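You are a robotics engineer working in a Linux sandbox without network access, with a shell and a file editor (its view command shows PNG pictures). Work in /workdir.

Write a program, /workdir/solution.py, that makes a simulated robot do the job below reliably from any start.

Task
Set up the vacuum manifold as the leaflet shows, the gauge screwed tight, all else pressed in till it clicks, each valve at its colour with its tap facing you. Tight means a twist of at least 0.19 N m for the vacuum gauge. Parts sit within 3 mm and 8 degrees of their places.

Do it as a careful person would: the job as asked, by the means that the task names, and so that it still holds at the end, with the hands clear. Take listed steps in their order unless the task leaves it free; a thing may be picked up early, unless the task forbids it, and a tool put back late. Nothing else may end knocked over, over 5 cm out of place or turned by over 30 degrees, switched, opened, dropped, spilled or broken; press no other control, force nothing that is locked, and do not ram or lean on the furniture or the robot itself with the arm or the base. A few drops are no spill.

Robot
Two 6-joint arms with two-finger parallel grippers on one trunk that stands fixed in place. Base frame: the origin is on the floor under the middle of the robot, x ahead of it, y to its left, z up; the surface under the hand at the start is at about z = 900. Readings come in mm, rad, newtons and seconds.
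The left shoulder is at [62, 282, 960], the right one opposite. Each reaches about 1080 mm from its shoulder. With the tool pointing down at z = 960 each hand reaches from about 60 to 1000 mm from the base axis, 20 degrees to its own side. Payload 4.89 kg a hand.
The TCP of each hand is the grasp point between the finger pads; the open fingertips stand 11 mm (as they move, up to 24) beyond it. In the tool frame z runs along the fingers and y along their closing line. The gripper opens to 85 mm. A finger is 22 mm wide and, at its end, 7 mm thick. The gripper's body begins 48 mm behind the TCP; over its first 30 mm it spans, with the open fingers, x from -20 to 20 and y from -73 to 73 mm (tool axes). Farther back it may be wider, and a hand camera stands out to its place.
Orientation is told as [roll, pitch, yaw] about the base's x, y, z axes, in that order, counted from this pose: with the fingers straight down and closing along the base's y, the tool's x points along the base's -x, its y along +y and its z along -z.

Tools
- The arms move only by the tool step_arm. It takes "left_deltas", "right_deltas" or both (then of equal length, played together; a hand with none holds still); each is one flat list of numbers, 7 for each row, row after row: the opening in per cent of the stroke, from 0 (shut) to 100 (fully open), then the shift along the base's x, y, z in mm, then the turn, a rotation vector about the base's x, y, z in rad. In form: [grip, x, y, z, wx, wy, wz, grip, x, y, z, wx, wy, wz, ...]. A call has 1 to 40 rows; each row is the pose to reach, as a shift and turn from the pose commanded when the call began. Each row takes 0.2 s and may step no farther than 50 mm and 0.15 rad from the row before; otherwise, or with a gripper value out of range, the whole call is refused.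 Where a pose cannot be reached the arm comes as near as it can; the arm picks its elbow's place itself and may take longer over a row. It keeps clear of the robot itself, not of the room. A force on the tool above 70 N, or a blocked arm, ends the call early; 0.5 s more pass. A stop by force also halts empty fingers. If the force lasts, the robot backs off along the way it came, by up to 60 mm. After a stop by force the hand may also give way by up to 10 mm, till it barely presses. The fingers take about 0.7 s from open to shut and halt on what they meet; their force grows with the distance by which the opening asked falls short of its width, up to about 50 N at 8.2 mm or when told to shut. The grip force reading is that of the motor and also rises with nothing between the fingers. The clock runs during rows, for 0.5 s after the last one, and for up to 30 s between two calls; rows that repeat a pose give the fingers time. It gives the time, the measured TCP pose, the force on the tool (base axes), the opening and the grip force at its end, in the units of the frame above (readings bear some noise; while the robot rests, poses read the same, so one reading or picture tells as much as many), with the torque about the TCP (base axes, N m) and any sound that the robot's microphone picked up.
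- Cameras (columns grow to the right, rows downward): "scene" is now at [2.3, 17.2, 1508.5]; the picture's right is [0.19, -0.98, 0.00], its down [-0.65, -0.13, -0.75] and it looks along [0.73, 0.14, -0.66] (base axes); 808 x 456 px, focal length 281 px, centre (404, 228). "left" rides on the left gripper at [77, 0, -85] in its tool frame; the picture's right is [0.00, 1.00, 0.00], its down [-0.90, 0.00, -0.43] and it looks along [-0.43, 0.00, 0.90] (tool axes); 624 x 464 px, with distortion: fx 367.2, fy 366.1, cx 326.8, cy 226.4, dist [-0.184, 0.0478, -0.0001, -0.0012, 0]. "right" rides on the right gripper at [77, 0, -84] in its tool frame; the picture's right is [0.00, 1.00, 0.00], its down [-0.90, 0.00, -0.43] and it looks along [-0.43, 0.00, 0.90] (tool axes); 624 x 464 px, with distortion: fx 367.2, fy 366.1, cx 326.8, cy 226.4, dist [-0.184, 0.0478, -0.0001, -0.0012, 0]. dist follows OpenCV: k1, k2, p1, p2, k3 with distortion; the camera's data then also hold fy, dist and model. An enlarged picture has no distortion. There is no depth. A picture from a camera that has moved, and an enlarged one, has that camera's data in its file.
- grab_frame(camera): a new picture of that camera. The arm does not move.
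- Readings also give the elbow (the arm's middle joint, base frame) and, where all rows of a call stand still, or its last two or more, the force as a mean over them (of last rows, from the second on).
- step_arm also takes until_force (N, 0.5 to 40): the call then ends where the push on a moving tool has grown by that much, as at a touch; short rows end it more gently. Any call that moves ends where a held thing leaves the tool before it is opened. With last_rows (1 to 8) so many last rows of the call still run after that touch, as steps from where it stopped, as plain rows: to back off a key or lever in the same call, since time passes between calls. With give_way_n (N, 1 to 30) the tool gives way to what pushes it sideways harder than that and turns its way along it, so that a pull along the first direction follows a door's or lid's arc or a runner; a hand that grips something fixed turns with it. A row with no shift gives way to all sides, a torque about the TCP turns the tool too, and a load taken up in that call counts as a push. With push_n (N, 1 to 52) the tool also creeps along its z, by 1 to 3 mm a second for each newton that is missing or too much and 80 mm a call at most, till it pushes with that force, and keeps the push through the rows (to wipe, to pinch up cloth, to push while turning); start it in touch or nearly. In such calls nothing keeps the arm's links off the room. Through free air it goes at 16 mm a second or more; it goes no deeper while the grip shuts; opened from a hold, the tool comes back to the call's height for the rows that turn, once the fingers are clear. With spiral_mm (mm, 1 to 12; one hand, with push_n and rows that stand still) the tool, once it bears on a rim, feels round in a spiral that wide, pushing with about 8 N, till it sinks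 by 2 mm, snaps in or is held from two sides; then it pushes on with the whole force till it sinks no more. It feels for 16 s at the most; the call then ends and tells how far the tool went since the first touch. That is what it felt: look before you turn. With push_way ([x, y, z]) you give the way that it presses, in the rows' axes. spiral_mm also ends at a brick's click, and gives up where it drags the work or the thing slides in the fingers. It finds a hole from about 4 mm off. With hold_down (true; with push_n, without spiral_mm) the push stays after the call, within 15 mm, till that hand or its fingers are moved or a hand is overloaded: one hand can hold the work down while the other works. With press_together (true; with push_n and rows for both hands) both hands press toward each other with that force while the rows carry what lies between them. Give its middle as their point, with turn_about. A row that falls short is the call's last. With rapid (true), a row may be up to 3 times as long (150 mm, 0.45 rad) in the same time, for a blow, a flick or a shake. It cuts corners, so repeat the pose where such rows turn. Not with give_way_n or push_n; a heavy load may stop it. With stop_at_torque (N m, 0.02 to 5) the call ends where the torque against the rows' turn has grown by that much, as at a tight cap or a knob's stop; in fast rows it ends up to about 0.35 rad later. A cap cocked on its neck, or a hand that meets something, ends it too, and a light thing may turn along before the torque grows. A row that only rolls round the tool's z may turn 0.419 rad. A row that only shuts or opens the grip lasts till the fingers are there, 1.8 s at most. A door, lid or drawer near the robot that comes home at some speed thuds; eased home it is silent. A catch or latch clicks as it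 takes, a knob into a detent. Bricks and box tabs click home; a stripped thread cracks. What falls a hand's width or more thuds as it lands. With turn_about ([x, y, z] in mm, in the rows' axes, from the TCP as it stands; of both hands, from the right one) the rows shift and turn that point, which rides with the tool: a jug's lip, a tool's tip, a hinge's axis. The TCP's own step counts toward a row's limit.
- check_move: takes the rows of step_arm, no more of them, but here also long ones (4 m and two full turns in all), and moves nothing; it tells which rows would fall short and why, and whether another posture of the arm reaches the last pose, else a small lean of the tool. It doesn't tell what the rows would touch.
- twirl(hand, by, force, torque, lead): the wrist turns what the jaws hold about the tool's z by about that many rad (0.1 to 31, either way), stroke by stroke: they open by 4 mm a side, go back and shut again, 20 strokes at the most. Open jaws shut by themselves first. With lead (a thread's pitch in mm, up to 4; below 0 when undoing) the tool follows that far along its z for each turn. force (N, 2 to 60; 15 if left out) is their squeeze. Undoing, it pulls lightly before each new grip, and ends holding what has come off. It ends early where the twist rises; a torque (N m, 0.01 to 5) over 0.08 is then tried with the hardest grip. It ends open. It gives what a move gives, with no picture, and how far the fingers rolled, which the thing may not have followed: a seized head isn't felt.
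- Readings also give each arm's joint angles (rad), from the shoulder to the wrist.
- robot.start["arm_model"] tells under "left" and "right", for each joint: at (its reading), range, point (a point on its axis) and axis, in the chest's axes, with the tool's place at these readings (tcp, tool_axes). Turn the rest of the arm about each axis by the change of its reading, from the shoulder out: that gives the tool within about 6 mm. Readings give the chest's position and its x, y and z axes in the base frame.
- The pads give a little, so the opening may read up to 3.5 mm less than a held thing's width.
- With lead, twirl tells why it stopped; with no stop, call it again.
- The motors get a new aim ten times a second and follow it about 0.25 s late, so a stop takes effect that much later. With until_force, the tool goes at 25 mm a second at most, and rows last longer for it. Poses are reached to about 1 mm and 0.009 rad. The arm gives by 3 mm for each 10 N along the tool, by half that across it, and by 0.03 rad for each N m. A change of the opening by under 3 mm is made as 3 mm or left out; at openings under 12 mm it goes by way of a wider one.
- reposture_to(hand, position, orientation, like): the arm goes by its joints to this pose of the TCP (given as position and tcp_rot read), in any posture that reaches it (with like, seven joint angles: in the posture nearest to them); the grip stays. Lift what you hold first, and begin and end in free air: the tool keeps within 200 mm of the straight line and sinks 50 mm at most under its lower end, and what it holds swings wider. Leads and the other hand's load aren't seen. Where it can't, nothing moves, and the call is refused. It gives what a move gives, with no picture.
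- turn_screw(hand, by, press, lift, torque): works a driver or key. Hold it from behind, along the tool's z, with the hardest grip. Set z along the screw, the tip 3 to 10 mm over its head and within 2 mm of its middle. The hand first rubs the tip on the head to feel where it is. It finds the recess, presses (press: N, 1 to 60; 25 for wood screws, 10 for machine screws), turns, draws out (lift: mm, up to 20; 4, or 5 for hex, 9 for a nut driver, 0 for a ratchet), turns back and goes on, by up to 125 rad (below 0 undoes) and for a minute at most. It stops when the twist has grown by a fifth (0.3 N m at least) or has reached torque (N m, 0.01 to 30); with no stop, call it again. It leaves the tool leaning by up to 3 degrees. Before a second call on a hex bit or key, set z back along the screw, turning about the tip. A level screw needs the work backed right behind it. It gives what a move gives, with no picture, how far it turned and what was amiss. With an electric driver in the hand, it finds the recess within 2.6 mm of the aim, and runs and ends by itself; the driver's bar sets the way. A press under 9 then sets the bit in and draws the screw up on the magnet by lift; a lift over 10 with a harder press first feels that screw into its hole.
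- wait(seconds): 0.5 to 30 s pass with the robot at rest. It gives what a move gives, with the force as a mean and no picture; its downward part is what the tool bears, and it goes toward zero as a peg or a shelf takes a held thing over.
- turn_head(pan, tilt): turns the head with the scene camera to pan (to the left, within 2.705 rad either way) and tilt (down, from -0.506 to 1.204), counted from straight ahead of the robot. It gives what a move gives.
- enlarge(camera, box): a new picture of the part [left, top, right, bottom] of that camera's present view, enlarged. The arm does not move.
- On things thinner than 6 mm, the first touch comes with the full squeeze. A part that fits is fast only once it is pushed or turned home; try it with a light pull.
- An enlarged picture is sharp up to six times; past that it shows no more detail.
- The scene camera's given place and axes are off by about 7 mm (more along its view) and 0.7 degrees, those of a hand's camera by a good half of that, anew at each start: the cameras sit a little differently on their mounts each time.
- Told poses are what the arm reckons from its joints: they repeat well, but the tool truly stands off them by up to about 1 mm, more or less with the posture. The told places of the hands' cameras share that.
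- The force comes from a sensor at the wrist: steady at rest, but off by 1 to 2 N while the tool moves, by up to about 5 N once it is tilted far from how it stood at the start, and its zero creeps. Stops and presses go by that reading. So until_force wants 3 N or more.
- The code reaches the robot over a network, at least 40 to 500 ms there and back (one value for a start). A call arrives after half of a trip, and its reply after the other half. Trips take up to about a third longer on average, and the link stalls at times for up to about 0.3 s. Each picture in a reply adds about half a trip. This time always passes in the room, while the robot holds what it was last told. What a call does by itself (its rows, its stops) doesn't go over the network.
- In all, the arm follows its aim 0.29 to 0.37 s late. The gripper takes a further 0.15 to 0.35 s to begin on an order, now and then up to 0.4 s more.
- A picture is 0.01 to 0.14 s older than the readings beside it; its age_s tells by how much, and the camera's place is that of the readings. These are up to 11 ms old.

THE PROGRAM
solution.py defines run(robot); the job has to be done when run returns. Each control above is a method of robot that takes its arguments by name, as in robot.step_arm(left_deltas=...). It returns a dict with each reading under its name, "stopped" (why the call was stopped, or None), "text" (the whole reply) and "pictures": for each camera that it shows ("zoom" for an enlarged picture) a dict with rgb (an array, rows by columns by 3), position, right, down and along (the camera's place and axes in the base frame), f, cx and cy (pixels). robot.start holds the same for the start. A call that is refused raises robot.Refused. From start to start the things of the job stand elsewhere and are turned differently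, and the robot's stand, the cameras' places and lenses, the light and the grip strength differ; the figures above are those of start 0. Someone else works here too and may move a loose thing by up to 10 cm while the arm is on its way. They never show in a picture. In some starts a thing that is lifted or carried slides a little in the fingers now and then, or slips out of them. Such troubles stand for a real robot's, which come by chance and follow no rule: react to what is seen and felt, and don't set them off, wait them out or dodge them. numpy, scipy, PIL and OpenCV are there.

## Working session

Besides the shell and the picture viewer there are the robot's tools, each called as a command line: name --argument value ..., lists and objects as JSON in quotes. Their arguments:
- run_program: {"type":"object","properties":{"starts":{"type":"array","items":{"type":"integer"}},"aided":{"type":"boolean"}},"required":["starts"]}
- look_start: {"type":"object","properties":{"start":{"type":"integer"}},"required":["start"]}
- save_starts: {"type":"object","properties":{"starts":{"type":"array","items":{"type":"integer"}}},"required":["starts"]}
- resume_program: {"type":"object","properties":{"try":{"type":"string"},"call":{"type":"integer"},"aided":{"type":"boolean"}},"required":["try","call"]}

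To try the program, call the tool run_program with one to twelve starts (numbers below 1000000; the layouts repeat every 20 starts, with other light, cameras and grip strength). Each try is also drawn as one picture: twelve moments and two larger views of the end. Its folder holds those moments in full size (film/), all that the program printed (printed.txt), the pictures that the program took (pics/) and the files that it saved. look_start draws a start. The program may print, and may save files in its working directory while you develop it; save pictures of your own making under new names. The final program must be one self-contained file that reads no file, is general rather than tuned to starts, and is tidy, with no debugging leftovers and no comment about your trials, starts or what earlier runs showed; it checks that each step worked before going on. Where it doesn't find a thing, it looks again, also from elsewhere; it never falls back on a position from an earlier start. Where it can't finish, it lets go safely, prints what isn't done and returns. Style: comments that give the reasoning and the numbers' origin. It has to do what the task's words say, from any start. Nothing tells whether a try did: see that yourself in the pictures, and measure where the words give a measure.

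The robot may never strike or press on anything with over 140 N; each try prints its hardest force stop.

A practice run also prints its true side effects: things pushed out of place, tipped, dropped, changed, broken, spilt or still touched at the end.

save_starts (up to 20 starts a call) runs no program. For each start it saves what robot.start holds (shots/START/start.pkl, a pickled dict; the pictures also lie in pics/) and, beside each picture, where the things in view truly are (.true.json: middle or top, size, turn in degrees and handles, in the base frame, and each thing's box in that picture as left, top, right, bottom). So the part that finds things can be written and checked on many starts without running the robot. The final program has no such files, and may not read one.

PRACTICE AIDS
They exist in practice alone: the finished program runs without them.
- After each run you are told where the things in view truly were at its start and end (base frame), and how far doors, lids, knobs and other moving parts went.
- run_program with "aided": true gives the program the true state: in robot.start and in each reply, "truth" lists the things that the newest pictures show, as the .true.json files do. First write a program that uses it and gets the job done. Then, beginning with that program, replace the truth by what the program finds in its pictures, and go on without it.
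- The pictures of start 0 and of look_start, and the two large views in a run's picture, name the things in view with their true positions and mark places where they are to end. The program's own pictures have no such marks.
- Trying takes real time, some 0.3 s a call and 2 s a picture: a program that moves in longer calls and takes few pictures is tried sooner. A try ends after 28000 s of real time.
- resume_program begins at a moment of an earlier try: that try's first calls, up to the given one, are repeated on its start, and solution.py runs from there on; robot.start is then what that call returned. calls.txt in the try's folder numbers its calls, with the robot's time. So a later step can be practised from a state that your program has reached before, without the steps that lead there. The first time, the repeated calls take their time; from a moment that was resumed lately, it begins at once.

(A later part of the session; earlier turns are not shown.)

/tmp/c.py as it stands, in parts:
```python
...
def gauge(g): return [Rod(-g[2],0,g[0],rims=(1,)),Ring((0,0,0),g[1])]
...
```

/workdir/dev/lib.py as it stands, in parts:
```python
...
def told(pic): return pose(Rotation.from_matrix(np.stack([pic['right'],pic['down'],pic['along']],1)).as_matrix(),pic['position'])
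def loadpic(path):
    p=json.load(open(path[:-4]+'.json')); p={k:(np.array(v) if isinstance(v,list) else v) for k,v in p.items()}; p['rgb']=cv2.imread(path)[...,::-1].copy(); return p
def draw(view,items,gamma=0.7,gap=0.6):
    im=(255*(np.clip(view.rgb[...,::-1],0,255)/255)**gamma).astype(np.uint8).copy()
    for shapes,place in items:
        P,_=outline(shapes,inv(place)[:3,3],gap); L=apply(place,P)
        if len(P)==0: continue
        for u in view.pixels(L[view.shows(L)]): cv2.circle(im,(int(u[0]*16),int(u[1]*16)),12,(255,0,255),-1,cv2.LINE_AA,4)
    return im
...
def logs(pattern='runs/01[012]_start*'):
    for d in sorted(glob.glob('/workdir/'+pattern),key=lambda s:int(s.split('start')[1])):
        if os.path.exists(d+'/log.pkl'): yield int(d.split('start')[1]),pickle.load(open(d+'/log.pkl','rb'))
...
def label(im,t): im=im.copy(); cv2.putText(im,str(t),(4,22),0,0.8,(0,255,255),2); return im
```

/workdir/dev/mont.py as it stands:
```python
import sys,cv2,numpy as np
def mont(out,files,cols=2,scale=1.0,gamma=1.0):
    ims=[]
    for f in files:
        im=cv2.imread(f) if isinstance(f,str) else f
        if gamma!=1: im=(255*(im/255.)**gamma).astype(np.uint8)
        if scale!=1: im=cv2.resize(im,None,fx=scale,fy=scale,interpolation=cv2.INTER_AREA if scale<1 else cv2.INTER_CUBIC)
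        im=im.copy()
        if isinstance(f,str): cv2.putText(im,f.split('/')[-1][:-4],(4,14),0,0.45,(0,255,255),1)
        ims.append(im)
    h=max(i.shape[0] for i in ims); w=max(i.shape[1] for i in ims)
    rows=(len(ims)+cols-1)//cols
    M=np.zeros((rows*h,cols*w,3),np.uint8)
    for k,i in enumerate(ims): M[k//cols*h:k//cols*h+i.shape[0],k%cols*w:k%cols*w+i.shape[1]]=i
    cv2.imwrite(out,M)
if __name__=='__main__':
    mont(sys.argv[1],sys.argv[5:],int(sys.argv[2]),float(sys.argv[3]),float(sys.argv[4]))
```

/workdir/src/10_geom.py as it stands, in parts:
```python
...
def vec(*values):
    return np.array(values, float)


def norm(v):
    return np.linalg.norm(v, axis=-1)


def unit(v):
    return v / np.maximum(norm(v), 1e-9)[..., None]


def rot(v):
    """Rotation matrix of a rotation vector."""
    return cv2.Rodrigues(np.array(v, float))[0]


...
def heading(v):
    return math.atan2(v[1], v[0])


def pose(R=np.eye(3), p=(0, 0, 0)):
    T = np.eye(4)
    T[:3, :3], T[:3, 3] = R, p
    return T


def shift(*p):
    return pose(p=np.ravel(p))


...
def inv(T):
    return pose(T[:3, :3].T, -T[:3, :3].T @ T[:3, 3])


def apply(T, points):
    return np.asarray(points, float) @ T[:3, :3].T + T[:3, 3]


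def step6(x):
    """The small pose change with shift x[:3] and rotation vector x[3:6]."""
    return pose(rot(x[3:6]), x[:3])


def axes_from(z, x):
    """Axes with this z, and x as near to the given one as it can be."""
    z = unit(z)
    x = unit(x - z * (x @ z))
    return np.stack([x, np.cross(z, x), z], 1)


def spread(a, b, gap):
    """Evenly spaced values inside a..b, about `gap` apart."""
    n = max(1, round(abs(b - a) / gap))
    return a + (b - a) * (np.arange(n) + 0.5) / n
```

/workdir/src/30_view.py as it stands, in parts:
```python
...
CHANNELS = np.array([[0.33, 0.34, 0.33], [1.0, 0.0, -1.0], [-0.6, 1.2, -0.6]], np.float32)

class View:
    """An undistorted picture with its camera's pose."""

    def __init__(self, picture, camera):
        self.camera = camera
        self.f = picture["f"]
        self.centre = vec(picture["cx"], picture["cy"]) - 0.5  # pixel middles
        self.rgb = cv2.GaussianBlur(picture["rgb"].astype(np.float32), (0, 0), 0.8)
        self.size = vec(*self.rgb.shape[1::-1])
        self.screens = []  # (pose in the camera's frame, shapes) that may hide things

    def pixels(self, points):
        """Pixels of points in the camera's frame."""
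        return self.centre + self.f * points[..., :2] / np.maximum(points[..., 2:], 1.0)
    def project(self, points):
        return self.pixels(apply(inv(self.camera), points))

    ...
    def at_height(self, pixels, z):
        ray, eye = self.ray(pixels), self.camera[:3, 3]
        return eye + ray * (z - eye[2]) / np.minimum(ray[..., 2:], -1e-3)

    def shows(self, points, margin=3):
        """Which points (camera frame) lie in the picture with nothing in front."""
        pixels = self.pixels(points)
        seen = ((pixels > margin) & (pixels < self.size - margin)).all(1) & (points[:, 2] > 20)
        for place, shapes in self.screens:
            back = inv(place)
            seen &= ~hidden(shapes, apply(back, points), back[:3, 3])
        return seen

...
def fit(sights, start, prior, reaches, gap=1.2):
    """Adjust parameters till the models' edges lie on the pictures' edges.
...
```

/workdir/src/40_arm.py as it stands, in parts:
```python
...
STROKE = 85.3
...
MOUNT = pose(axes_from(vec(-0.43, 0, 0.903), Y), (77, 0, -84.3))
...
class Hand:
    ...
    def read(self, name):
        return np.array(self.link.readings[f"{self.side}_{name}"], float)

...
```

View /workdir/v/a.png

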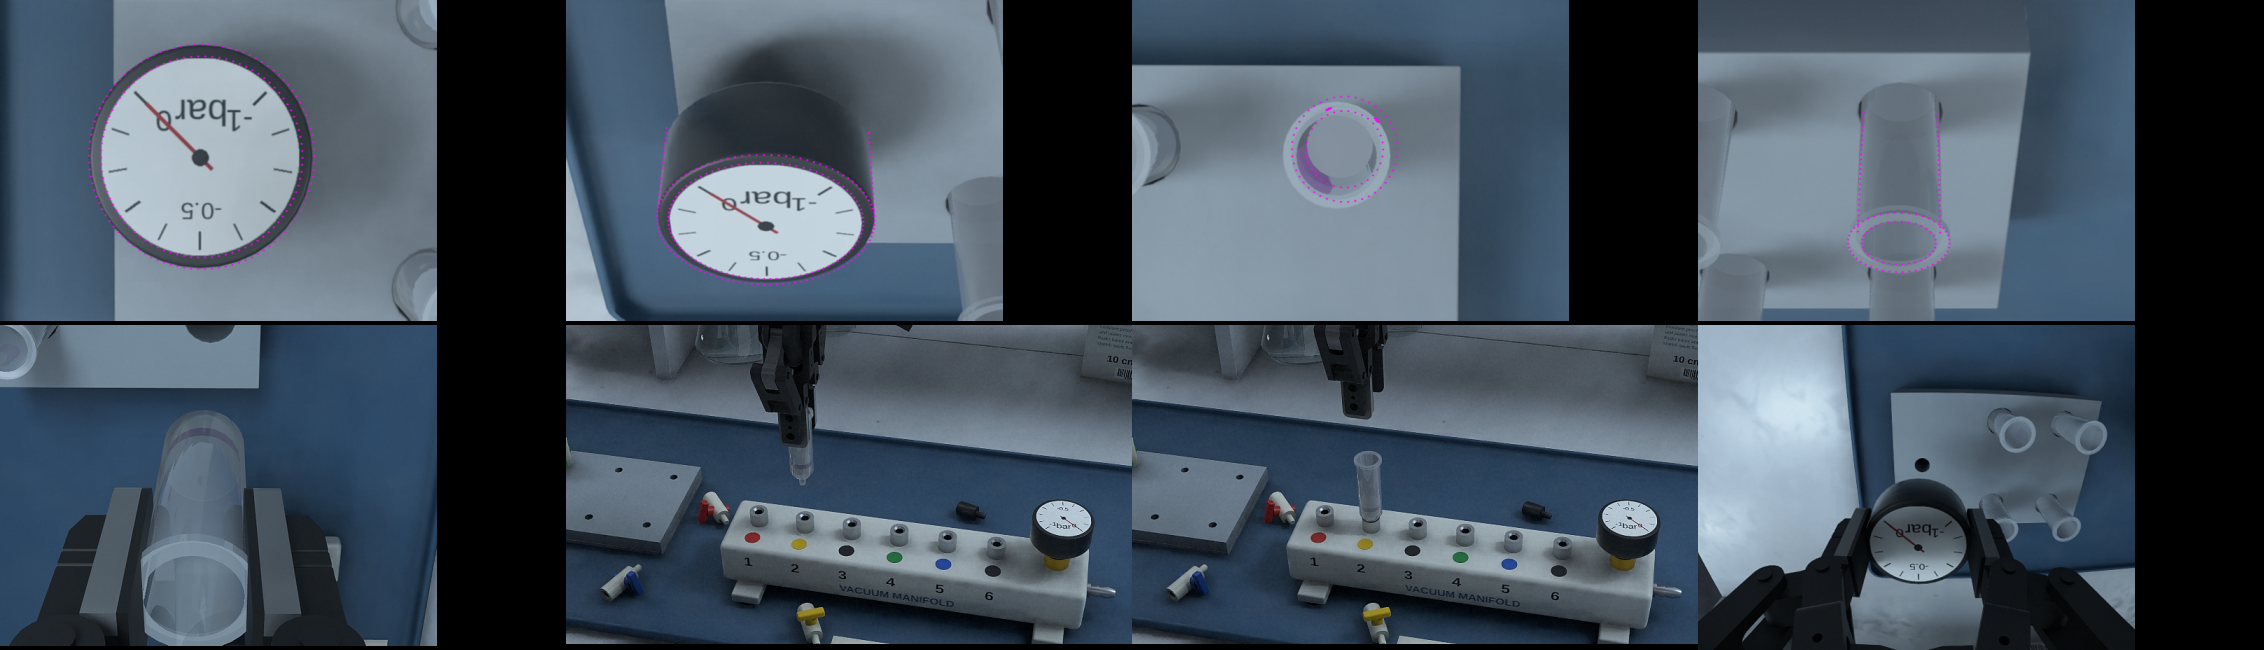

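```bash
cd /workdir; python3 - <<'E'
s=open('src/10_geom.py').read()
s=s.replace('''def axes_from(z, x):''','''def nudged(T, x):
    """T shifted by x[:3] and turned by x[3:6] about its own origin, in the outer axes."""
    return pose(rot(x[3:6]) @ T[:3, :3], T[:3, 3] + x[:3])


def axes_from(z, x):''')
s=s.replace('''    return a + (b - a) * (np.arange(n) + 0.5) / n
''','''    return a + (b - a) * (np.arange(n) + 0.5) / n


def grid(reach, gap):
    """Shifts `gap` apart, up to `reach` (one value for each axis) either way."""
    steps = [gap * np.arange(-round(r / gap), round(r / gap) + 1) for r in reach]
    return np.stack(np.meshgrid(*steps), -1).reshape(-1, 3)
''')
open('src/10_geom.py','w').write(s)
E
cat > src/20_shapes.py <<'E'
# ---------------------------------------------------------------------------
# Shapes.  Each gives the edges that it shows to an eye (points and their
# tangents), and tells which lines of sight it blocks.  Those with a colour
# also have a `core`: points at which a picture should show that colour.
# ---------------------------------------------------------------------------
SKIN = 0.2  # solids are shrunk by this, so that they don't hide their own edges


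def slab(start, way, low, high):
    """Interval of t in which start + t * way lies between low and high."""
    way = np.where(np.abs(way) < 1e-9, 1e-9, way)
    a, b = (low - start) / way, (high - start) / way
    return np.minimum(a, b), np.maximum(a, b)


def between(a, b, gap):
    return a + spread(0, 1, gap / max(norm(b - a), 1e-6))[:, None] * (b - a)


class Line:
    """A straight edge."""
    colour = None

    def __init__(self, a, b):
        self.a, self.b = vec(*a), vec(*b)

    def edges(self, eye, gap):
        points = between(self.a, self.b, gap)
        return points, np.tile(unit(self.b - self.a), (len(points), 1))

    def blocks(self, points, eye):
        return np.zeros(len(points), bool)


class Ring(Line):
    """A circle on a face: a hole's rim or a printed dot."""

    def __init__(self, centre, radius, colour=None, axis=Z):
        self.centre, self.radius, self.colour = vec(*centre), radius, colour
        self.u, self.v = np.roll(axis, 1), np.roll(axis, 2)
        self.core = self.centre + 0.6 * radius * np.array([self.u, self.v, -self.u, -self.v])

    def edges(self, eye, gap):
        a = spread(0, 2 * math.pi, min(gap / self.radius, 0.5))[:, None]
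        out = np.cos(a) * self.u + np.sin(a) * self.v
        return self.centre + self.radius * out, np.cos(a) * self.v - np.sin(a) * self.u


class Rod:
    """A cylinder or cone from `low` to `high` along an axis through `at`."""

    def __init__(self, low, high, radius, top_radius=None, colour=None, axis=Z, at=(0, 0, 0),
                 rims=(0, 1)):
        self.low, self.high, self.axis, self.at = low, high, axis, vec(*at)
        self.radii, self.colour = (radius, top_radius or radius), colour
        self.ends = [Ring(self.at + h * axis, r, axis=axis) for h, r in zip((low, high), self.radii)]
        self.rims = [self.ends[i] for i in rims]
        self.core = between(self.ends[0].centre, self.ends[1].centre, 3)

    def edges(self, eye, gap):
        found = [ring.edges(eye, gap) for ring in self.rims]
        (r0, r1), length = self.radii, self.high - self.low
        height = (eye - self.at) @ self.axis
        out = eye - self.at - height * self.axis
        # The outline runs where the line of sight grazes the side.
        cos = (r0 + (r1 - r0) * (height - self.low) / length) / max(norm(out), 1e-6)
        if abs(cos) < 0.9:
            out = unit(out)
            across = math.sqrt(1 - cos * cos) * np.cross(self.axis, out)
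            for side in (cos * out + across, cos * out - across):
                found.append(Line(self.ends[0].centre + r0 * side,
                                  self.ends[1].centre + r1 * side).edges(eye, gap))
        return join(found)

    def blocks(self, points, eye):
        start, way = points - self.at, eye - points
        h, dh = start @ self.axis, way @ self.axis
        t0, t1 = slab(h, dh, self.low + SKIN, self.high - SKIN)
        a = np.maximum((way * way).sum(1) - dh * dh, 1e-9)
        b = (start * way).sum(1) - h * dh
        c = (start * start).sum(1) - h * h - (min(self.radii) - SKIN) ** 2
        root = np.sqrt(np.maximum(b * b - a * c, 0))
        return np.maximum(np.maximum(t0, (-b - root) / a), 0) < np.minimum(t1, (-b + root) / a)

    def distance(self, points):
        h = (points - self.at) @ self.axis
        out = np.stack([norm(points - self.at - h[..., None] * self.axis) - max(self.radii),
                        np.maximum(self.low - h, h - self.high)], -1)
        return norm(np.maximum(out, 0)) + np.minimum(out.max(-1), 0)


class Block:
    """A box between two corners, with its edges rounded off by `bevel`."""

    def __init__(self, low, high, bevel=0.0, colour=None, drawn=True):
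        self.low, self.high = np.minimum(low, high) * 1.0, np.maximum(low, high) * 1.0
        self.bevel, self.colour, self.drawn = bevel, colour, drawn
        inset = (self.high - self.low).min() / 2
        self.core = between(self.low + inset, self.high - inset, 0.9 * inset)

    def edges(self, eye, gap):
        found = []
        low, high = self.low + self.bevel, self.high - self.bevel
        for k, si, sj in itertools.product(range(3 * self.drawn), (-1, 1), (-1, 1)):
            i, j = (k + 1) % 3, (k + 2) % 3
            a = low.copy()
            a[i], a[j] = high[i] if si > 0 else low[i], high[j] if sj > 0 else low[j]
            facing_i, facing_j = si * (eye[i] - a[i]), sj * (eye[j] - a[j])
            if facing_i * facing_j < 0:  # on the outline: graze the rounding
                graze = self.bevel / math.hypot(facing_i, facing_j)
                a[i] += si * graze * abs(facing_j)
                a[j] += sj * graze * abs(facing_i)
            elif self.bevel or facing_i < 0:  # a rounded crease is too soft to place
                continue
            b = a.copy()
            b[k] = high[k]
            found.append(Line(a, b).edges(eye, gap))
        return join(found)

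    def blocks(self, points, eye):
        inset = SKIN + 0.3 * self.bevel
        t0, t1 = slab(points, eye - points, self.low + inset, self.high - inset)
        return np.maximum(t0.max(1), 0) < np.minimum(t1.min(1), 1)

    def distance(self, points):
        out = np.maximum(self.low - points, points - self.high)
        return norm(np.maximum(out, 0)) + np.minimum(out.max(-1), 0)


def join(pieces):
    pieces = pieces or [(np.zeros((0, 3)), np.zeros((0, 3)))]
    return tuple(np.concatenate(column) for column in zip(*pieces))


def hidden(shapes, points, eye):
    covered = np.zeros(len(points), bool)
    for shape in shapes:
        covered |= shape.blocks(points, eye)
    return covered


def outline(shapes, eye, gap):
    """The edges of these shapes that an eye (in their frame) can see."""
    points, tangents = join([shape.edges(eye, gap) for shape in shapes])
    seen = ~hidden(shapes, points, eye)
    return points[seen], tangents[seen]


def patches(shapes, eye):
    """For each colour, the points at which an eye should see it."""
    found = {}
    for colour in dict.fromkeys(shape.colour for shape in shapes if shape.colour):
        points = np.concatenate([shape.core for shape in shapes if shape.colour == colour])
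        found[colour] = points[~hidden([s for s in shapes if s.colour != colour], points, eye)]
    return found


E
cat > src/25_things.py <<'E'
# ---------------------------------------------------------------------------
# The things of the job.  Sizes come from fitting these shapes to close-ups.
# ---------------------------------------------------------------------------
# The leaflet's order of the ports, from the end away from the gauge.
PORT_COLOURS = ("red", "yellow", "black", "green", "blue", "black")

# Manifold: the origin is the middle of the row of ports, at their tops; x points
# away from the side with the dots, which is the side that faces the robot.
PORTS = [vec(0, 100 - 40 * i, 0) for i in range(6)]
BOSS = vec(0, -149, 0)
MANIFOLD_HEIGHT = 60
MANIFOLD = ([Rod(-12, 0, 7.5, at=p, rims=(1,)) for p in PORTS] + [Ring(p, 4.56) for p in PORTS]
            + [Ring(p + (-21, 0, -11.8), 6.45, c) for p, c in zip(PORTS, PORT_COLOURS)]
            + [Rod(-12, 0, 10.4, at=BOSS, rims=(1,)), Ring(BOSS, 6.66)])

# Plug-in parts: the origin is at the shoulder, the 9 mm tip points down.
TIP = 9


def tip(colour):
    return Rod(-TIP, 0, 2.66, 2.97, colour, rims=(0,))


def valve(colour):
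    """The tap points along x."""
    return [tip("white"), Rod(0, 32, 7, colour="white"), Ring((0, 0, 32), 4.65),
            Rod(-9, -5.5, 4.8, colour=colour, axis=X, at=(0, 0, 11), rims=(0,)),
            Rod(5.5, 12, 4.8, colour=colour, axis=X, at=(0, 0, 11), rims=()),
            Block((12, -11, 7.5), (18, 11, 14.5), 1.0, colour)]


STOPPER = [tip("black"), Rod(0, 16, 6.9, colour="black"), Rod(16, 18, 6.9, 5.3, rims=(1,))]
COLUMN = [Rod(0, 58, 9, rims=(0,)), Ring((0, 0, 60), 11.1), Ring((0, 0, 60), 8.2)]
GAUGE = [Rod(7, 33, 23.8, rims=(0,)), Ring((0, 0, 34), 21, "white")]

# Things that are only in the way; their origins lie on the tray's floor.
TRAY_SIZE = vec(150, 420, 0)
TRAY_FLOOR = 4  # above the bench
TRAY = [Line(TRAY_SIZE * a + (0, 0, 4), TRAY_SIZE * b + (0, 0, 4)) for a, b in
        (((1, .95, 0), (1, -.95, 0)), ((-1, .95, 0), (-1, -.95, 0)),
         ((.88, 1, 0), (-.88, 1, 0)), ((.88, -1, 0), (-.88, -1, 0)))]
HOLDER = ([Block((-55, -75, -1), (55, 75, 16))]
          + [Ring((x, y, 16), 3.4) for x in (-35, 35) for y in (-55, 0, 55)])


def fingertips(width):
    """How far the fingertips stand beyond the TCP: each finger swings on a 57.5 mm
    link, which stands 37 mm out and 44 mm ahead when the hand is open."""
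    return 11 + math.sqrt(57.5 ** 2 - (37 - (STROKE - width) / 2) ** 2) - 44


def pads(width):
    """The edges of the two pads that the hand's camera sees best (tool frame)."""
    end, lines = fingertips(width), []
    for side in (-1, 1):
        for a, b in (((-11, 0, -34), (-11, 0, -5)), ((11, 6.6, -35), (11, 6.6, -5)),
                     ((10.4, .7, -2.6), (10.4, 5.6, -2.6)), ((11, 2.2, -37.4), (11, 6.2, -37.4))):
            lines.append(Line(*[(x, side * (width / 2 + y), end + z) for x, y, z in (a, b)]))
    return lines


def fingers(width):
    """Boxes round both fingers: pad, its back, and the two links above it."""
    end, inner = fingertips(width), width / 2
    return [Block((-x, side * y0, z0), (x, side * y1, z1)) for side in (-1, 1)
            for x, y0, y1, z0, z1 in ((11, inner, inner + 7, end - 38, end),
                                      (7.5, inner + 7, inner + 15, end - 38, end - 6),
                                      (14, inner + 3, inner + 31, end - 62, end - 36),
                                      (20, 0, max(64, inner + 31), -90, min(end - 62, -45)))]


E
python3 - <<'E'
s=open('/workdir/src/30_view.py').read()
s=s.replace('''        self.screens = []  # (pose in the camera's frame, shapes) that may hide things
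''','''        self.screens = []  # (pose, shapes) of what may hide things
''').replace('''            back = inv(place)
''','''            back = inv(place) @ self.camera
''')
s+='''def refine(views, shapes, guess, slack, reaches, gap=1.0):
    """The pose near a guess at which shapes fit the views, and how well they do.
    `slack` is how far off the guess may be: three shifts and three turns."""
    x, scores = fit([(view, shapes, lambda x, view=view: inv(view.camera) @ nudged(guess, x))
                     for view in views], np.zeros(6), lambda x: x / slack, reaches, gap)
    return nudged(guess, x), float(np.mean(scores))


def edge_maps(image):
    """For eight directions, how clear an edge (0 to 1) runs across each pixel."""
    channels = image @ CHANNELS.T
    light = cv2.blur(channels[..., 0], (7, 7)) + 25
    gx, gy = (cv2.Sobel(channels, cv2.CV_32F, *order) / 4 for order in ((1, 0), (0, 1)))
    maps = []
    for a in np.arange(8) * math.pi / 8:
        cos, sin = math.cos(a), math.sin(a)
        clean = np.maximum(norm(cos * gx + sin * gy) - 1.5 * norm(cos * gy - sin * gx), 0) / light
        maps.append(clean ** 2 / (clean ** 2 + 0.08 ** 2))
    return np.array(maps)


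def search(view, shapes, poses, shifts, tolerance, gap=None):
    """Try each pose with each shift.  Gives (score, pose) for each pose's best
    shift, best first.  Edges count when they are within about `tolerance` mm."""
    eye = inv(view.camera)
    depth = np.median([apply(eye, T[:3, 3])[2] for T in poses])
    shrink = min(1.0, depth / view.f / tolerance)
    small = cv2.resize(view.rgb, None, fx=shrink, fy=shrink, interpolation=cv2.INTER_AREA)
    colours = list(dict.fromkeys(shape.colour for shape in shapes if shape.colour))
    maps = list(edge_maps(small)) + [colour_map(small / view.white, c) for c in colours]
    maps = np.pad(np.array(maps), ((0, 0), (1, 1), (1, 1)))  # nothing counts outside the picture
    moves, ranked = (shifts @ eye[:3, :3].T).astype(np.float32), []

    def mean(layers, points):
        pixels = (view.pixels(points.astype(np.float32) + moves[:, None]) + 0.5) * shrink + 1
        u, v = (np.clip(pixels[..., k], 0, maps.shape[2 - k] - 1).astype(int) for k in (0, 1))
        return maps[layers, v, u].mean(1)

    for T in poses:
        place = eye @ T
        lens = inv(place)[:3, 3]
        points, tangents = outline(shapes, lens, gap or 1.5 * tolerance)
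        seen = view.shows(apply(place, points), margin=-1e6)
        if seen.sum() < 6:
            continue
        points, tangents = apply(place, points[seen]), tangents[seen] @ place[:3, :3].T
        along = view.pixels(points + 0.1 * tangents) - view.pixels(points)
        directions = np.round(np.arctan2(along[:, 0], -along[:, 1]) * 8 / math.pi).astype(int) % 8
        score = mean(directions, points)
        painted = [(8 + colours.index(c), apply(place, p)) for c, p in patches(shapes, lens).items()]
        painted = [(layer, p[view.shows(p, margin=-1e6)]) for layer, p in painted]
        matches = [mean(layer, p) for layer, p in painted if len(p)]
        if matches:
            score = score * (0.25 + 0.75 * np.mean(matches, 0))
        ranked.append((float(score.max()), shift(shifts[score.argmax()]) @ T))
    return sorted(ranked, key=lambda entry: -entry[0])


'''
s=s.replace('''class View:
    """An undistorted picture with its camera's pose."""

    def __init__(self, picture, camera):
        self.camera = camera
''','''def colour_map(rgb, colour):
    return np.ones(rgb.shape[:-1],np.float32)


class View:
    """An undistorted picture with its camera's pose, and the bench's colour in it."""

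    def __init__(self, picture, camera, white=np.float32(160)):
        self.camera, self.white = camera, white
''')
open('/workdir/src/30_view.py','w').write(s)
E
cat >> dev/lib.py <<'E'
def calib(L,h):
    E=[e for e in L if e['tag']=='pads' and e['h']==h]; V=[View(e['pic'],MOUNT) for e in E]
    best=search(V[0],pads(E[0]['w']),[np.eye(4)],grid((10,10,12),0.8),0.8)[0]
    M0=inv(best[1])@MOUNT
    x,a=fit([(v,pads(e['w']),lambda x:inv(M0@step6(x))) for v,e in zip(V,E)],np.zeros(6),lambda x:x/np.r_[[3]*3,[.005]*3],(1.5,1,.7,.5,.4,.4),gap=.7)
    return M0@step6(x),a,best[0]
def lying(yaw,roll,tilt): return rot(yaw*Z)@rot((math.pi/2-tilt)*Y)@rot((math.pi/2+roll)*Z)
E
cat > /tmp/a.py <<'E'
exec(open('dev/lib.py').read())
ims=[];out={}
for s,L in logs():
    M,a,sc=calib(L,'left'); print(s,(inv(MOUNT)@M)[:3,3],np.round(a,2),round(sc,2))
    sv=[e for e in L if e['tag']=='survey'][0]; v0=View(sv['pic'],sv['T']@M); c=sv['T'][:3,3]*[1,1,0]+[60,-290,900]
    white=np.median(v0.colours(v0.project(c+grid((20,100,0),10)+[-190,280,0])),0); tray=np.median(v0.colours(v0.project(c+grid((20,100,0),10)+[90,150,4])),0)
    out[s]=dict(M=M,white=white,tray=tray,parts=[])
    for e in L:
        if e['tag'].startswith('zoom'):
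            v=View(e['pic'],e['T']@M); ctr=v.at_height(v.size/2,911)
            t=min([t for t in e['truth'] if t['name']==e['tag'][5:]],key=lambda t:norm(np.array(t['centre'])-ctr)); p=np.array(t['centre'],float)
            col=e['tag'].split()[1]; sh=STOPPER if col=='luer' else valve(col); mid=4.5 if col=='luer' else 11.5
            if t['tilt']==0: Rs=[rot(math.pi*Z)]
            elif col=='luer': Rs=[lying(y,0,0) for y in np.radians(np.arange(0,360,15))]
            else: Rs=[lying(y,r,k) for y in np.radians(np.arange(0,360,15)) for r in np.radians([15,55,90,125,165]) for k in np.radians([0,-17,17])]
            t0=time.time(); R=search(v,sh,[pose(R,p-R@vec(4.5*(col!='luer'),0,mid)) for R in Rs],grid((6,6,0),1),1.0); t1=time.time()
            T,a=max([refine([v],sh,T,vec(3,3,1.5,.2,.2,.2),(2.5,1.8,1.2,.8,.6,.5)) for _,T in R[:5]],key=lambda r:r[1])
            out[s]['parts'].append((e,col,T,a,t)); print('   ',col,round(R[0][0],2),round(a,2),round(t1-t0,2),round(time.time()-t1,2),end='')
    print()
pickle.dump(out,open('/tmp/parts.pkl','wb'))
E
python3 /tmp/a.py
```

```text
20 [ 0.23 -0.47  5.95] [0.89 0.81] 0.81
    luer 0.57 0.71 0.03 0.05    red 0.64 0.82 0.75 0.07    yellow 0.69 0.83 0.01 0.01    green 0.64 0.76 0.01 0.01    blue 0.53 0.75 0.9 0.09    luer 0.4 0.58 0.04 0.06
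21 [-1.45  3.92  6.78] [0.88 0.9 ] 0.81
    luer 0.56 0.67 0.04 0.06    red 0.7 0.78 0.01 0.02    yellow 0.62 0.81 1.0 0.14    green 0.62 0.71 0.01 0.02    blue 0.49 0.78 0.83 0.08    luer 0.42 0.56 0.04 0.05
23 [ 1.61 -0.16 11.04] [0.9  0.81] 0.8
    luer 0.63 0.68 0.04 0.05    luer 0.39 0.27 0.03 0.05    red 0.68 0.79 0.79 0.07    yellow 0.7 0.82 0.01 0.02    green 0.51 0.8 0.79 0.07    blue 0.64 0.56 0.79 0.07
24 [-2.87  0.19  1.3 ] [0.89 0.92] 0.82
    luer 0.55 0.65 0.04 0.05    red 0.73 0.81 0.85 0.08    yellow 0.69 0.76 0.75 0.07    green 0.51 0.77 0.74 0.07    blue 0.72 0.84 0.01 0.01    luer 0.48 0.54 0.03 0.05
25 [-3.42 -0.57  2.65] [0.91 0.94] 0.81
    red 0.71 0.8 0.01 0.01    yellow 0.73 0.82 0.73 0.07    green 0.45 0.53 0.72 0.06    blue 0.76 0.78 0.71 0.07    luer 0.49 0.59 0.03 0.04    luer 0.6 0.73 0.03 0.04
26 [-3.83  4.97  5.45] [0.9  0.94] 0.82
    luer 0.53 0.63 0.03 0.05    luer 0.59 0.69 0.03 0.04    red 0.52 0.44 0.73 0.07    yellow 0.61 0.78 0.74 0.06    green 0.64 0.75 0.71 0.07    blue 0.56 0.82 0.73 0.07
27 [-2.19  0.02 -1.89] [0.92 0.93] 0.82
    luer 0.58 0.61 0.03 0.05    luer 0.68 0.7 0.03 0.05    red 0.7 0.8 0.77 0.08    yellow 0.67 0.76 0.75 0.07    green 0.51 0.66 0.73 0.07    blue 0.73 0.85 0.01 0.01
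29 [ 0.17  0.99 -4.62] [0.9  0.89] 0.83
    luer 0.57 0.62 0.03 0.04    red 0.62 0.63 0.71 0.07    yellow 0.69 0.74 0.7 0.07    green 0.73 0.77 0.7 0.06    blue 0.66 0.81 0.7 0.07    luer 0.42 0.54 0.03 0.04
30 [-0.78 -3.1   3.03] [0.88 0.92] 0.83
    luer 0.53 0.56 0.03 0.05    luer 0.58 0.63 0.03 0.05    red 0.71 0.79 0.72 0.06    yellow 0.62 0.62 0.72 0.07    green 0.6 0.76 0.72 0.06    blue 0.5 0.57 0.71 0.07
31 [-0.97  5.26  4.68] [0.88 0.84] 0.78
    luer 0.58 0.64 0.03 0.04    luer 0.61 0.62 0.03 0.05    red 0.63 0.81 0.73 0.07    yellow 0.73 0.82 0.01 0.01    green 0.69 0.77 0.01 0.01    blue 0.73 0.86 0.01 0.01
32 [-0.03 -1.24 -2.36] [0.86 0.88] 0.81
    luer 0.59 0.56 0.03 0.05    red 0.5 0.81 0.72 0.06    yellow 0.58 0.73 0.72 0.07    green 0.51 0.78 0.74 0.07    blue 0.69 0.81 0.01 0.01    luer 0.54 0.56 0.03 0.05
35 [ 0.88 -0.06 -6.1 ] [0.87 0.83] 0.82
    luer 0.41 0.56 0.03 0.05    red 0.59 0.86 0.76 0.07    yellow 0.76 0.81 0.75 0.07    green 0.53 0.82 0.74 0.07    blue 0.55 0.8 0.76 0.07    luer 0.62 0.72 0.03 0.05
36 [-2.12 -1.49  1.72] [0.89 0.92] 0.81
    luer 0.65 0.56 0.03 0.05    luer 0.58 0.65 0.03 0.05    red 0.61 0.56 0.72 0.07    yellow 0.68 0.75 0.72 0.07    green 0.51 0.65 0.73 0.07    blue 0.53 0.77 0.73 0.07
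37 [0.82 0.87 1.41] [0.92 0.89] 0.83
    luer 0.46 0.62 0.03 0.05    red 0.58 0.82 0.72 0.07    yellow 0.5 0.79 0.73 0.07    green 0.67 0.83 0.72 0.07    blue 0.59 0.79 0.72 0.07    luer 0.57 0.61 0.03 0.05
38 [ 0.08  1.16 -2.9 ] [0.9  0.89] 0.84
    luer 0.47 0.55 0.03 0.05    red 0.69 0.77 0.72 0.07    yellow 0.61 0.84 0.74 0.07    green 0.5 0.61 0.74 0.07    blue 0.54 0.83 0.73 0.07    luer 0.6 0.68 0.03 0.04
39 [-0.81  3.48 -5.1 ] [0.89 0.92] 0.83
    red 0.71 0.82 0.77 0.07    yellow 0.5 0.53 0.77 0.07    green 0.46 0.49 0.75 0.07    blue 0.6 0.76 0.77 0.07    luer 0.62 0.75 0.03 0.05    luer 0.5 0.6 0.03 0.05
```

```bash
cd /workdir; cat > /tmp/b.py <<'E'
exec(open('dev/lib.py').read())
out=pickle.load(open('/tmp/parts.pkl','rb')); rows=[]; st={}
for s,o in out.items():
    st.setdefault('tray',[]).append(o['tray']/o['white']); st.setdefault('table raw',[]).append(o['white']/100)
    for e,col,T,a,t in o['parts']:
        v=View(e['pic'],e['T']@o['M']); sh=STOPPER if col=='luer' else valve(col); pl=inv(v.camera)@T
        c=v.project(apply(T,vec(0,0,10))).astype(int); im=draw(v,[(sh,pl)],gap=1.2)
        im=cv2.getRectSubPix(im,(340,340),(float(c[0]),float(c[1]))); rows.append((a+(.12 if col=='luer' else 0),label(im,f'{s} {a:.2f}')))
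        if a>.55:
            for k,P in patches(sh,inv(pl)[:3,3]).items():
                if len(P): st.setdefault(k,[]).extend(v.colours(v.project(apply(T,P)))/o['white'])
for k,V in st.items():
    V=np.array(V); u=np.log(V[:,0]/V[:,1]); w=np.log(V[:,2]/V[:,1]); q=lambda x:np.percentile(x,[2,15,50,85,98])
    print(f'{k:10}','R/G',q(u),'B/G',q(w),'max',q(V.max(1)))
rows.sort(key=lambda r:r[0]); mont('v/a.png',[r[1] for r in rows[:21]],7,0.72)
E
python3 /tmp/b.py
```

```text
tray       R/G [-0.28 -0.28 -0.27 -0.26 -0.25] B/G [0.19 0.2  0.21 0.21 0.22] max [0.45 0.46 0.48 0.49 0.5 ]
table raw  R/G [-0.13 -0.1  -0.07 -0.06 -0.04] B/G [0.03 0.05 0.08 0.1  0.14] max [1.37 1.42 1.55 1.76 1.98]
black      R/G [-0.1  -0.04 -0.02  0.    0.03] B/G [-0.02  0.    0.02  0.06  0.12] max [0.11 0.16 0.22 0.3  0.36]
white      R/G [-0.04  0.02  0.03  0.04  0.09] B/G [-0.21 -0.1  -0.09 -0.09 -0.05] max [0.18 0.62 0.93 1.08 1.15]
red        R/G [0.93 1.04 1.51 1.81 2.02] B/G [-0.21 -0.11 -0.06  0.03  0.16] max [0.37 0.42 0.55 0.79 0.91]
yellow     R/G [0.19 0.2  0.22 0.23 0.26] B/G [-2.01 -1.73 -1.36 -1.11 -0.94] max [0.39 0.55 0.84 0.98 1.08]
green      R/G [-1.94 -1.57 -1.01 -0.75 -0.66] B/G [-1.05 -0.76 -0.64 -0.54 -0.5 ] max [0.21 0.26 0.37 0.59 0.62]
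blue       R/G [-1.27 -0.81 -0.54 -0.42 -0.34] B/G [0.54 0.59 0.64 0.71 0.82] max [0.34 0.55 0.73 0.81 0.85]
```

View /workdir/v/a.png

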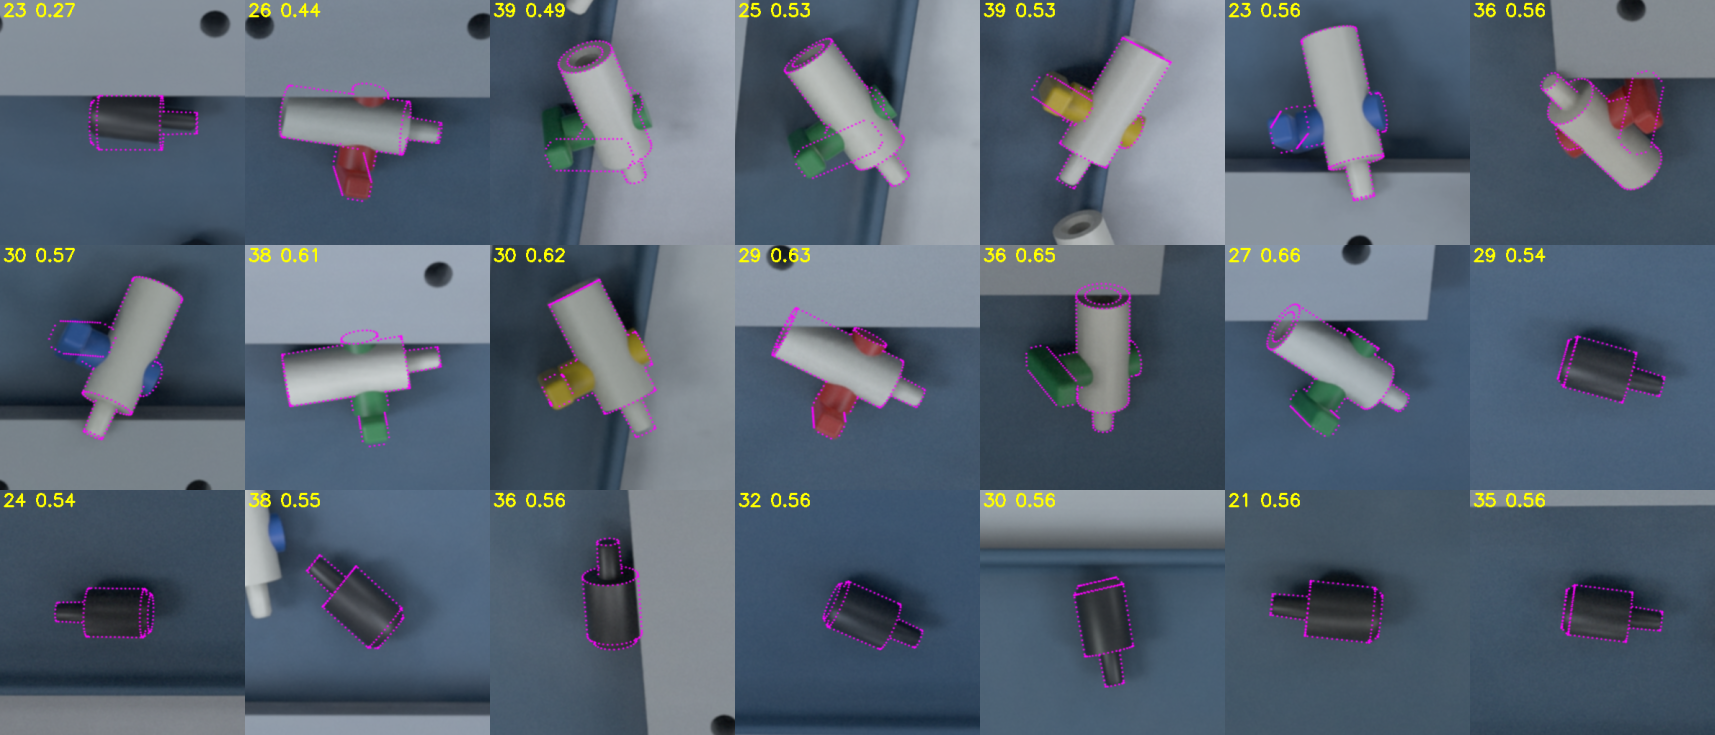

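```bash
cd /workdir
cat > /tmp/b.py <<'E'
exec(open('dev/lib.py').read())
out=pickle.load(open('/tmp/parts.pkl','rb'))
def leaf(g):
    W,d,h=g[:3]; c=[vec(0,0,0),vec(0,W,0),vec(d,W,h),vec(d,0,h)]
    return [Line(c[i],c[(i+1)%4]) for i in range(4)]+[Line((5,0,1),(g[3],0,1))]
D=dict(logs()); sets=[];ims=[]
cor={20:(127,456),21:(-165,495),23:(89,480),24:(29,478),25:(-43,451),26:(13,475),27:(46,491),29:(52,452),30:(35,491),31:(-96,508),32:(-105,479),35:(-116,488),36:(-103,481),37:(-55,447),38:(58,440),39:(98,478)}
g=vec(425,148,265,150)
for s in (20,21,24,25,31,32,36,37):
    L=D[s]; sv=[e for e in L if e['tag']=='survey'][0]; c=sv['T'][:3,3]*[1,1,0]+[60,-290,900]
    V=[View(e['pic'],e['T']@out[s]['M']) for e in L if e['tag'] in('survey','high')]
    for v in V: v.screens=[(v.camera@inv(out[s]['M']),fingers(85))]
    p=loadpic(f'shots/{s-20}/pics/000_scene.png'); V.append(View(p,told(p)))
    R=search(V[0],leaf(g),[pose(rot(y*Z),c+[*cor[s],0]) for y in np.radians(np.arange(0,40,1))],grid((10,10,0),2.5),2.5)
    T=R[0][1]; print(s,T[:2,3]-c[:2],np.degrees(heading(T[:3,0])),R[0][0])
    ims+=[draw(v,[(leaf(g),inv(v.camera)@T)],gap=6)[:458,:624] for v in (V[0],V[2])]
mont('v/a.png',ims[:12],4,0.75)
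E
python3 /tmp/b.py
```

```text
20 [119.5 446. ] 18.0 0.19560736417770386
21 [-162.5  485. ] 1.0 0.20323792099952698
24 [ 26.5 470.5] 2.0 0.29569530487060547
25 [-45.5 441. ] 19.0 0.2215621918439865
31 [-96.  505.5] 9.0 0.20864880084991455
32 [-110.   471.5] 12.0 0.16812920570373535
36 [-110.5  473.5] 13.0 0.18285933136940002
37 [-62.5 439.5] 14.999999999999998 0.2021574229001999
```

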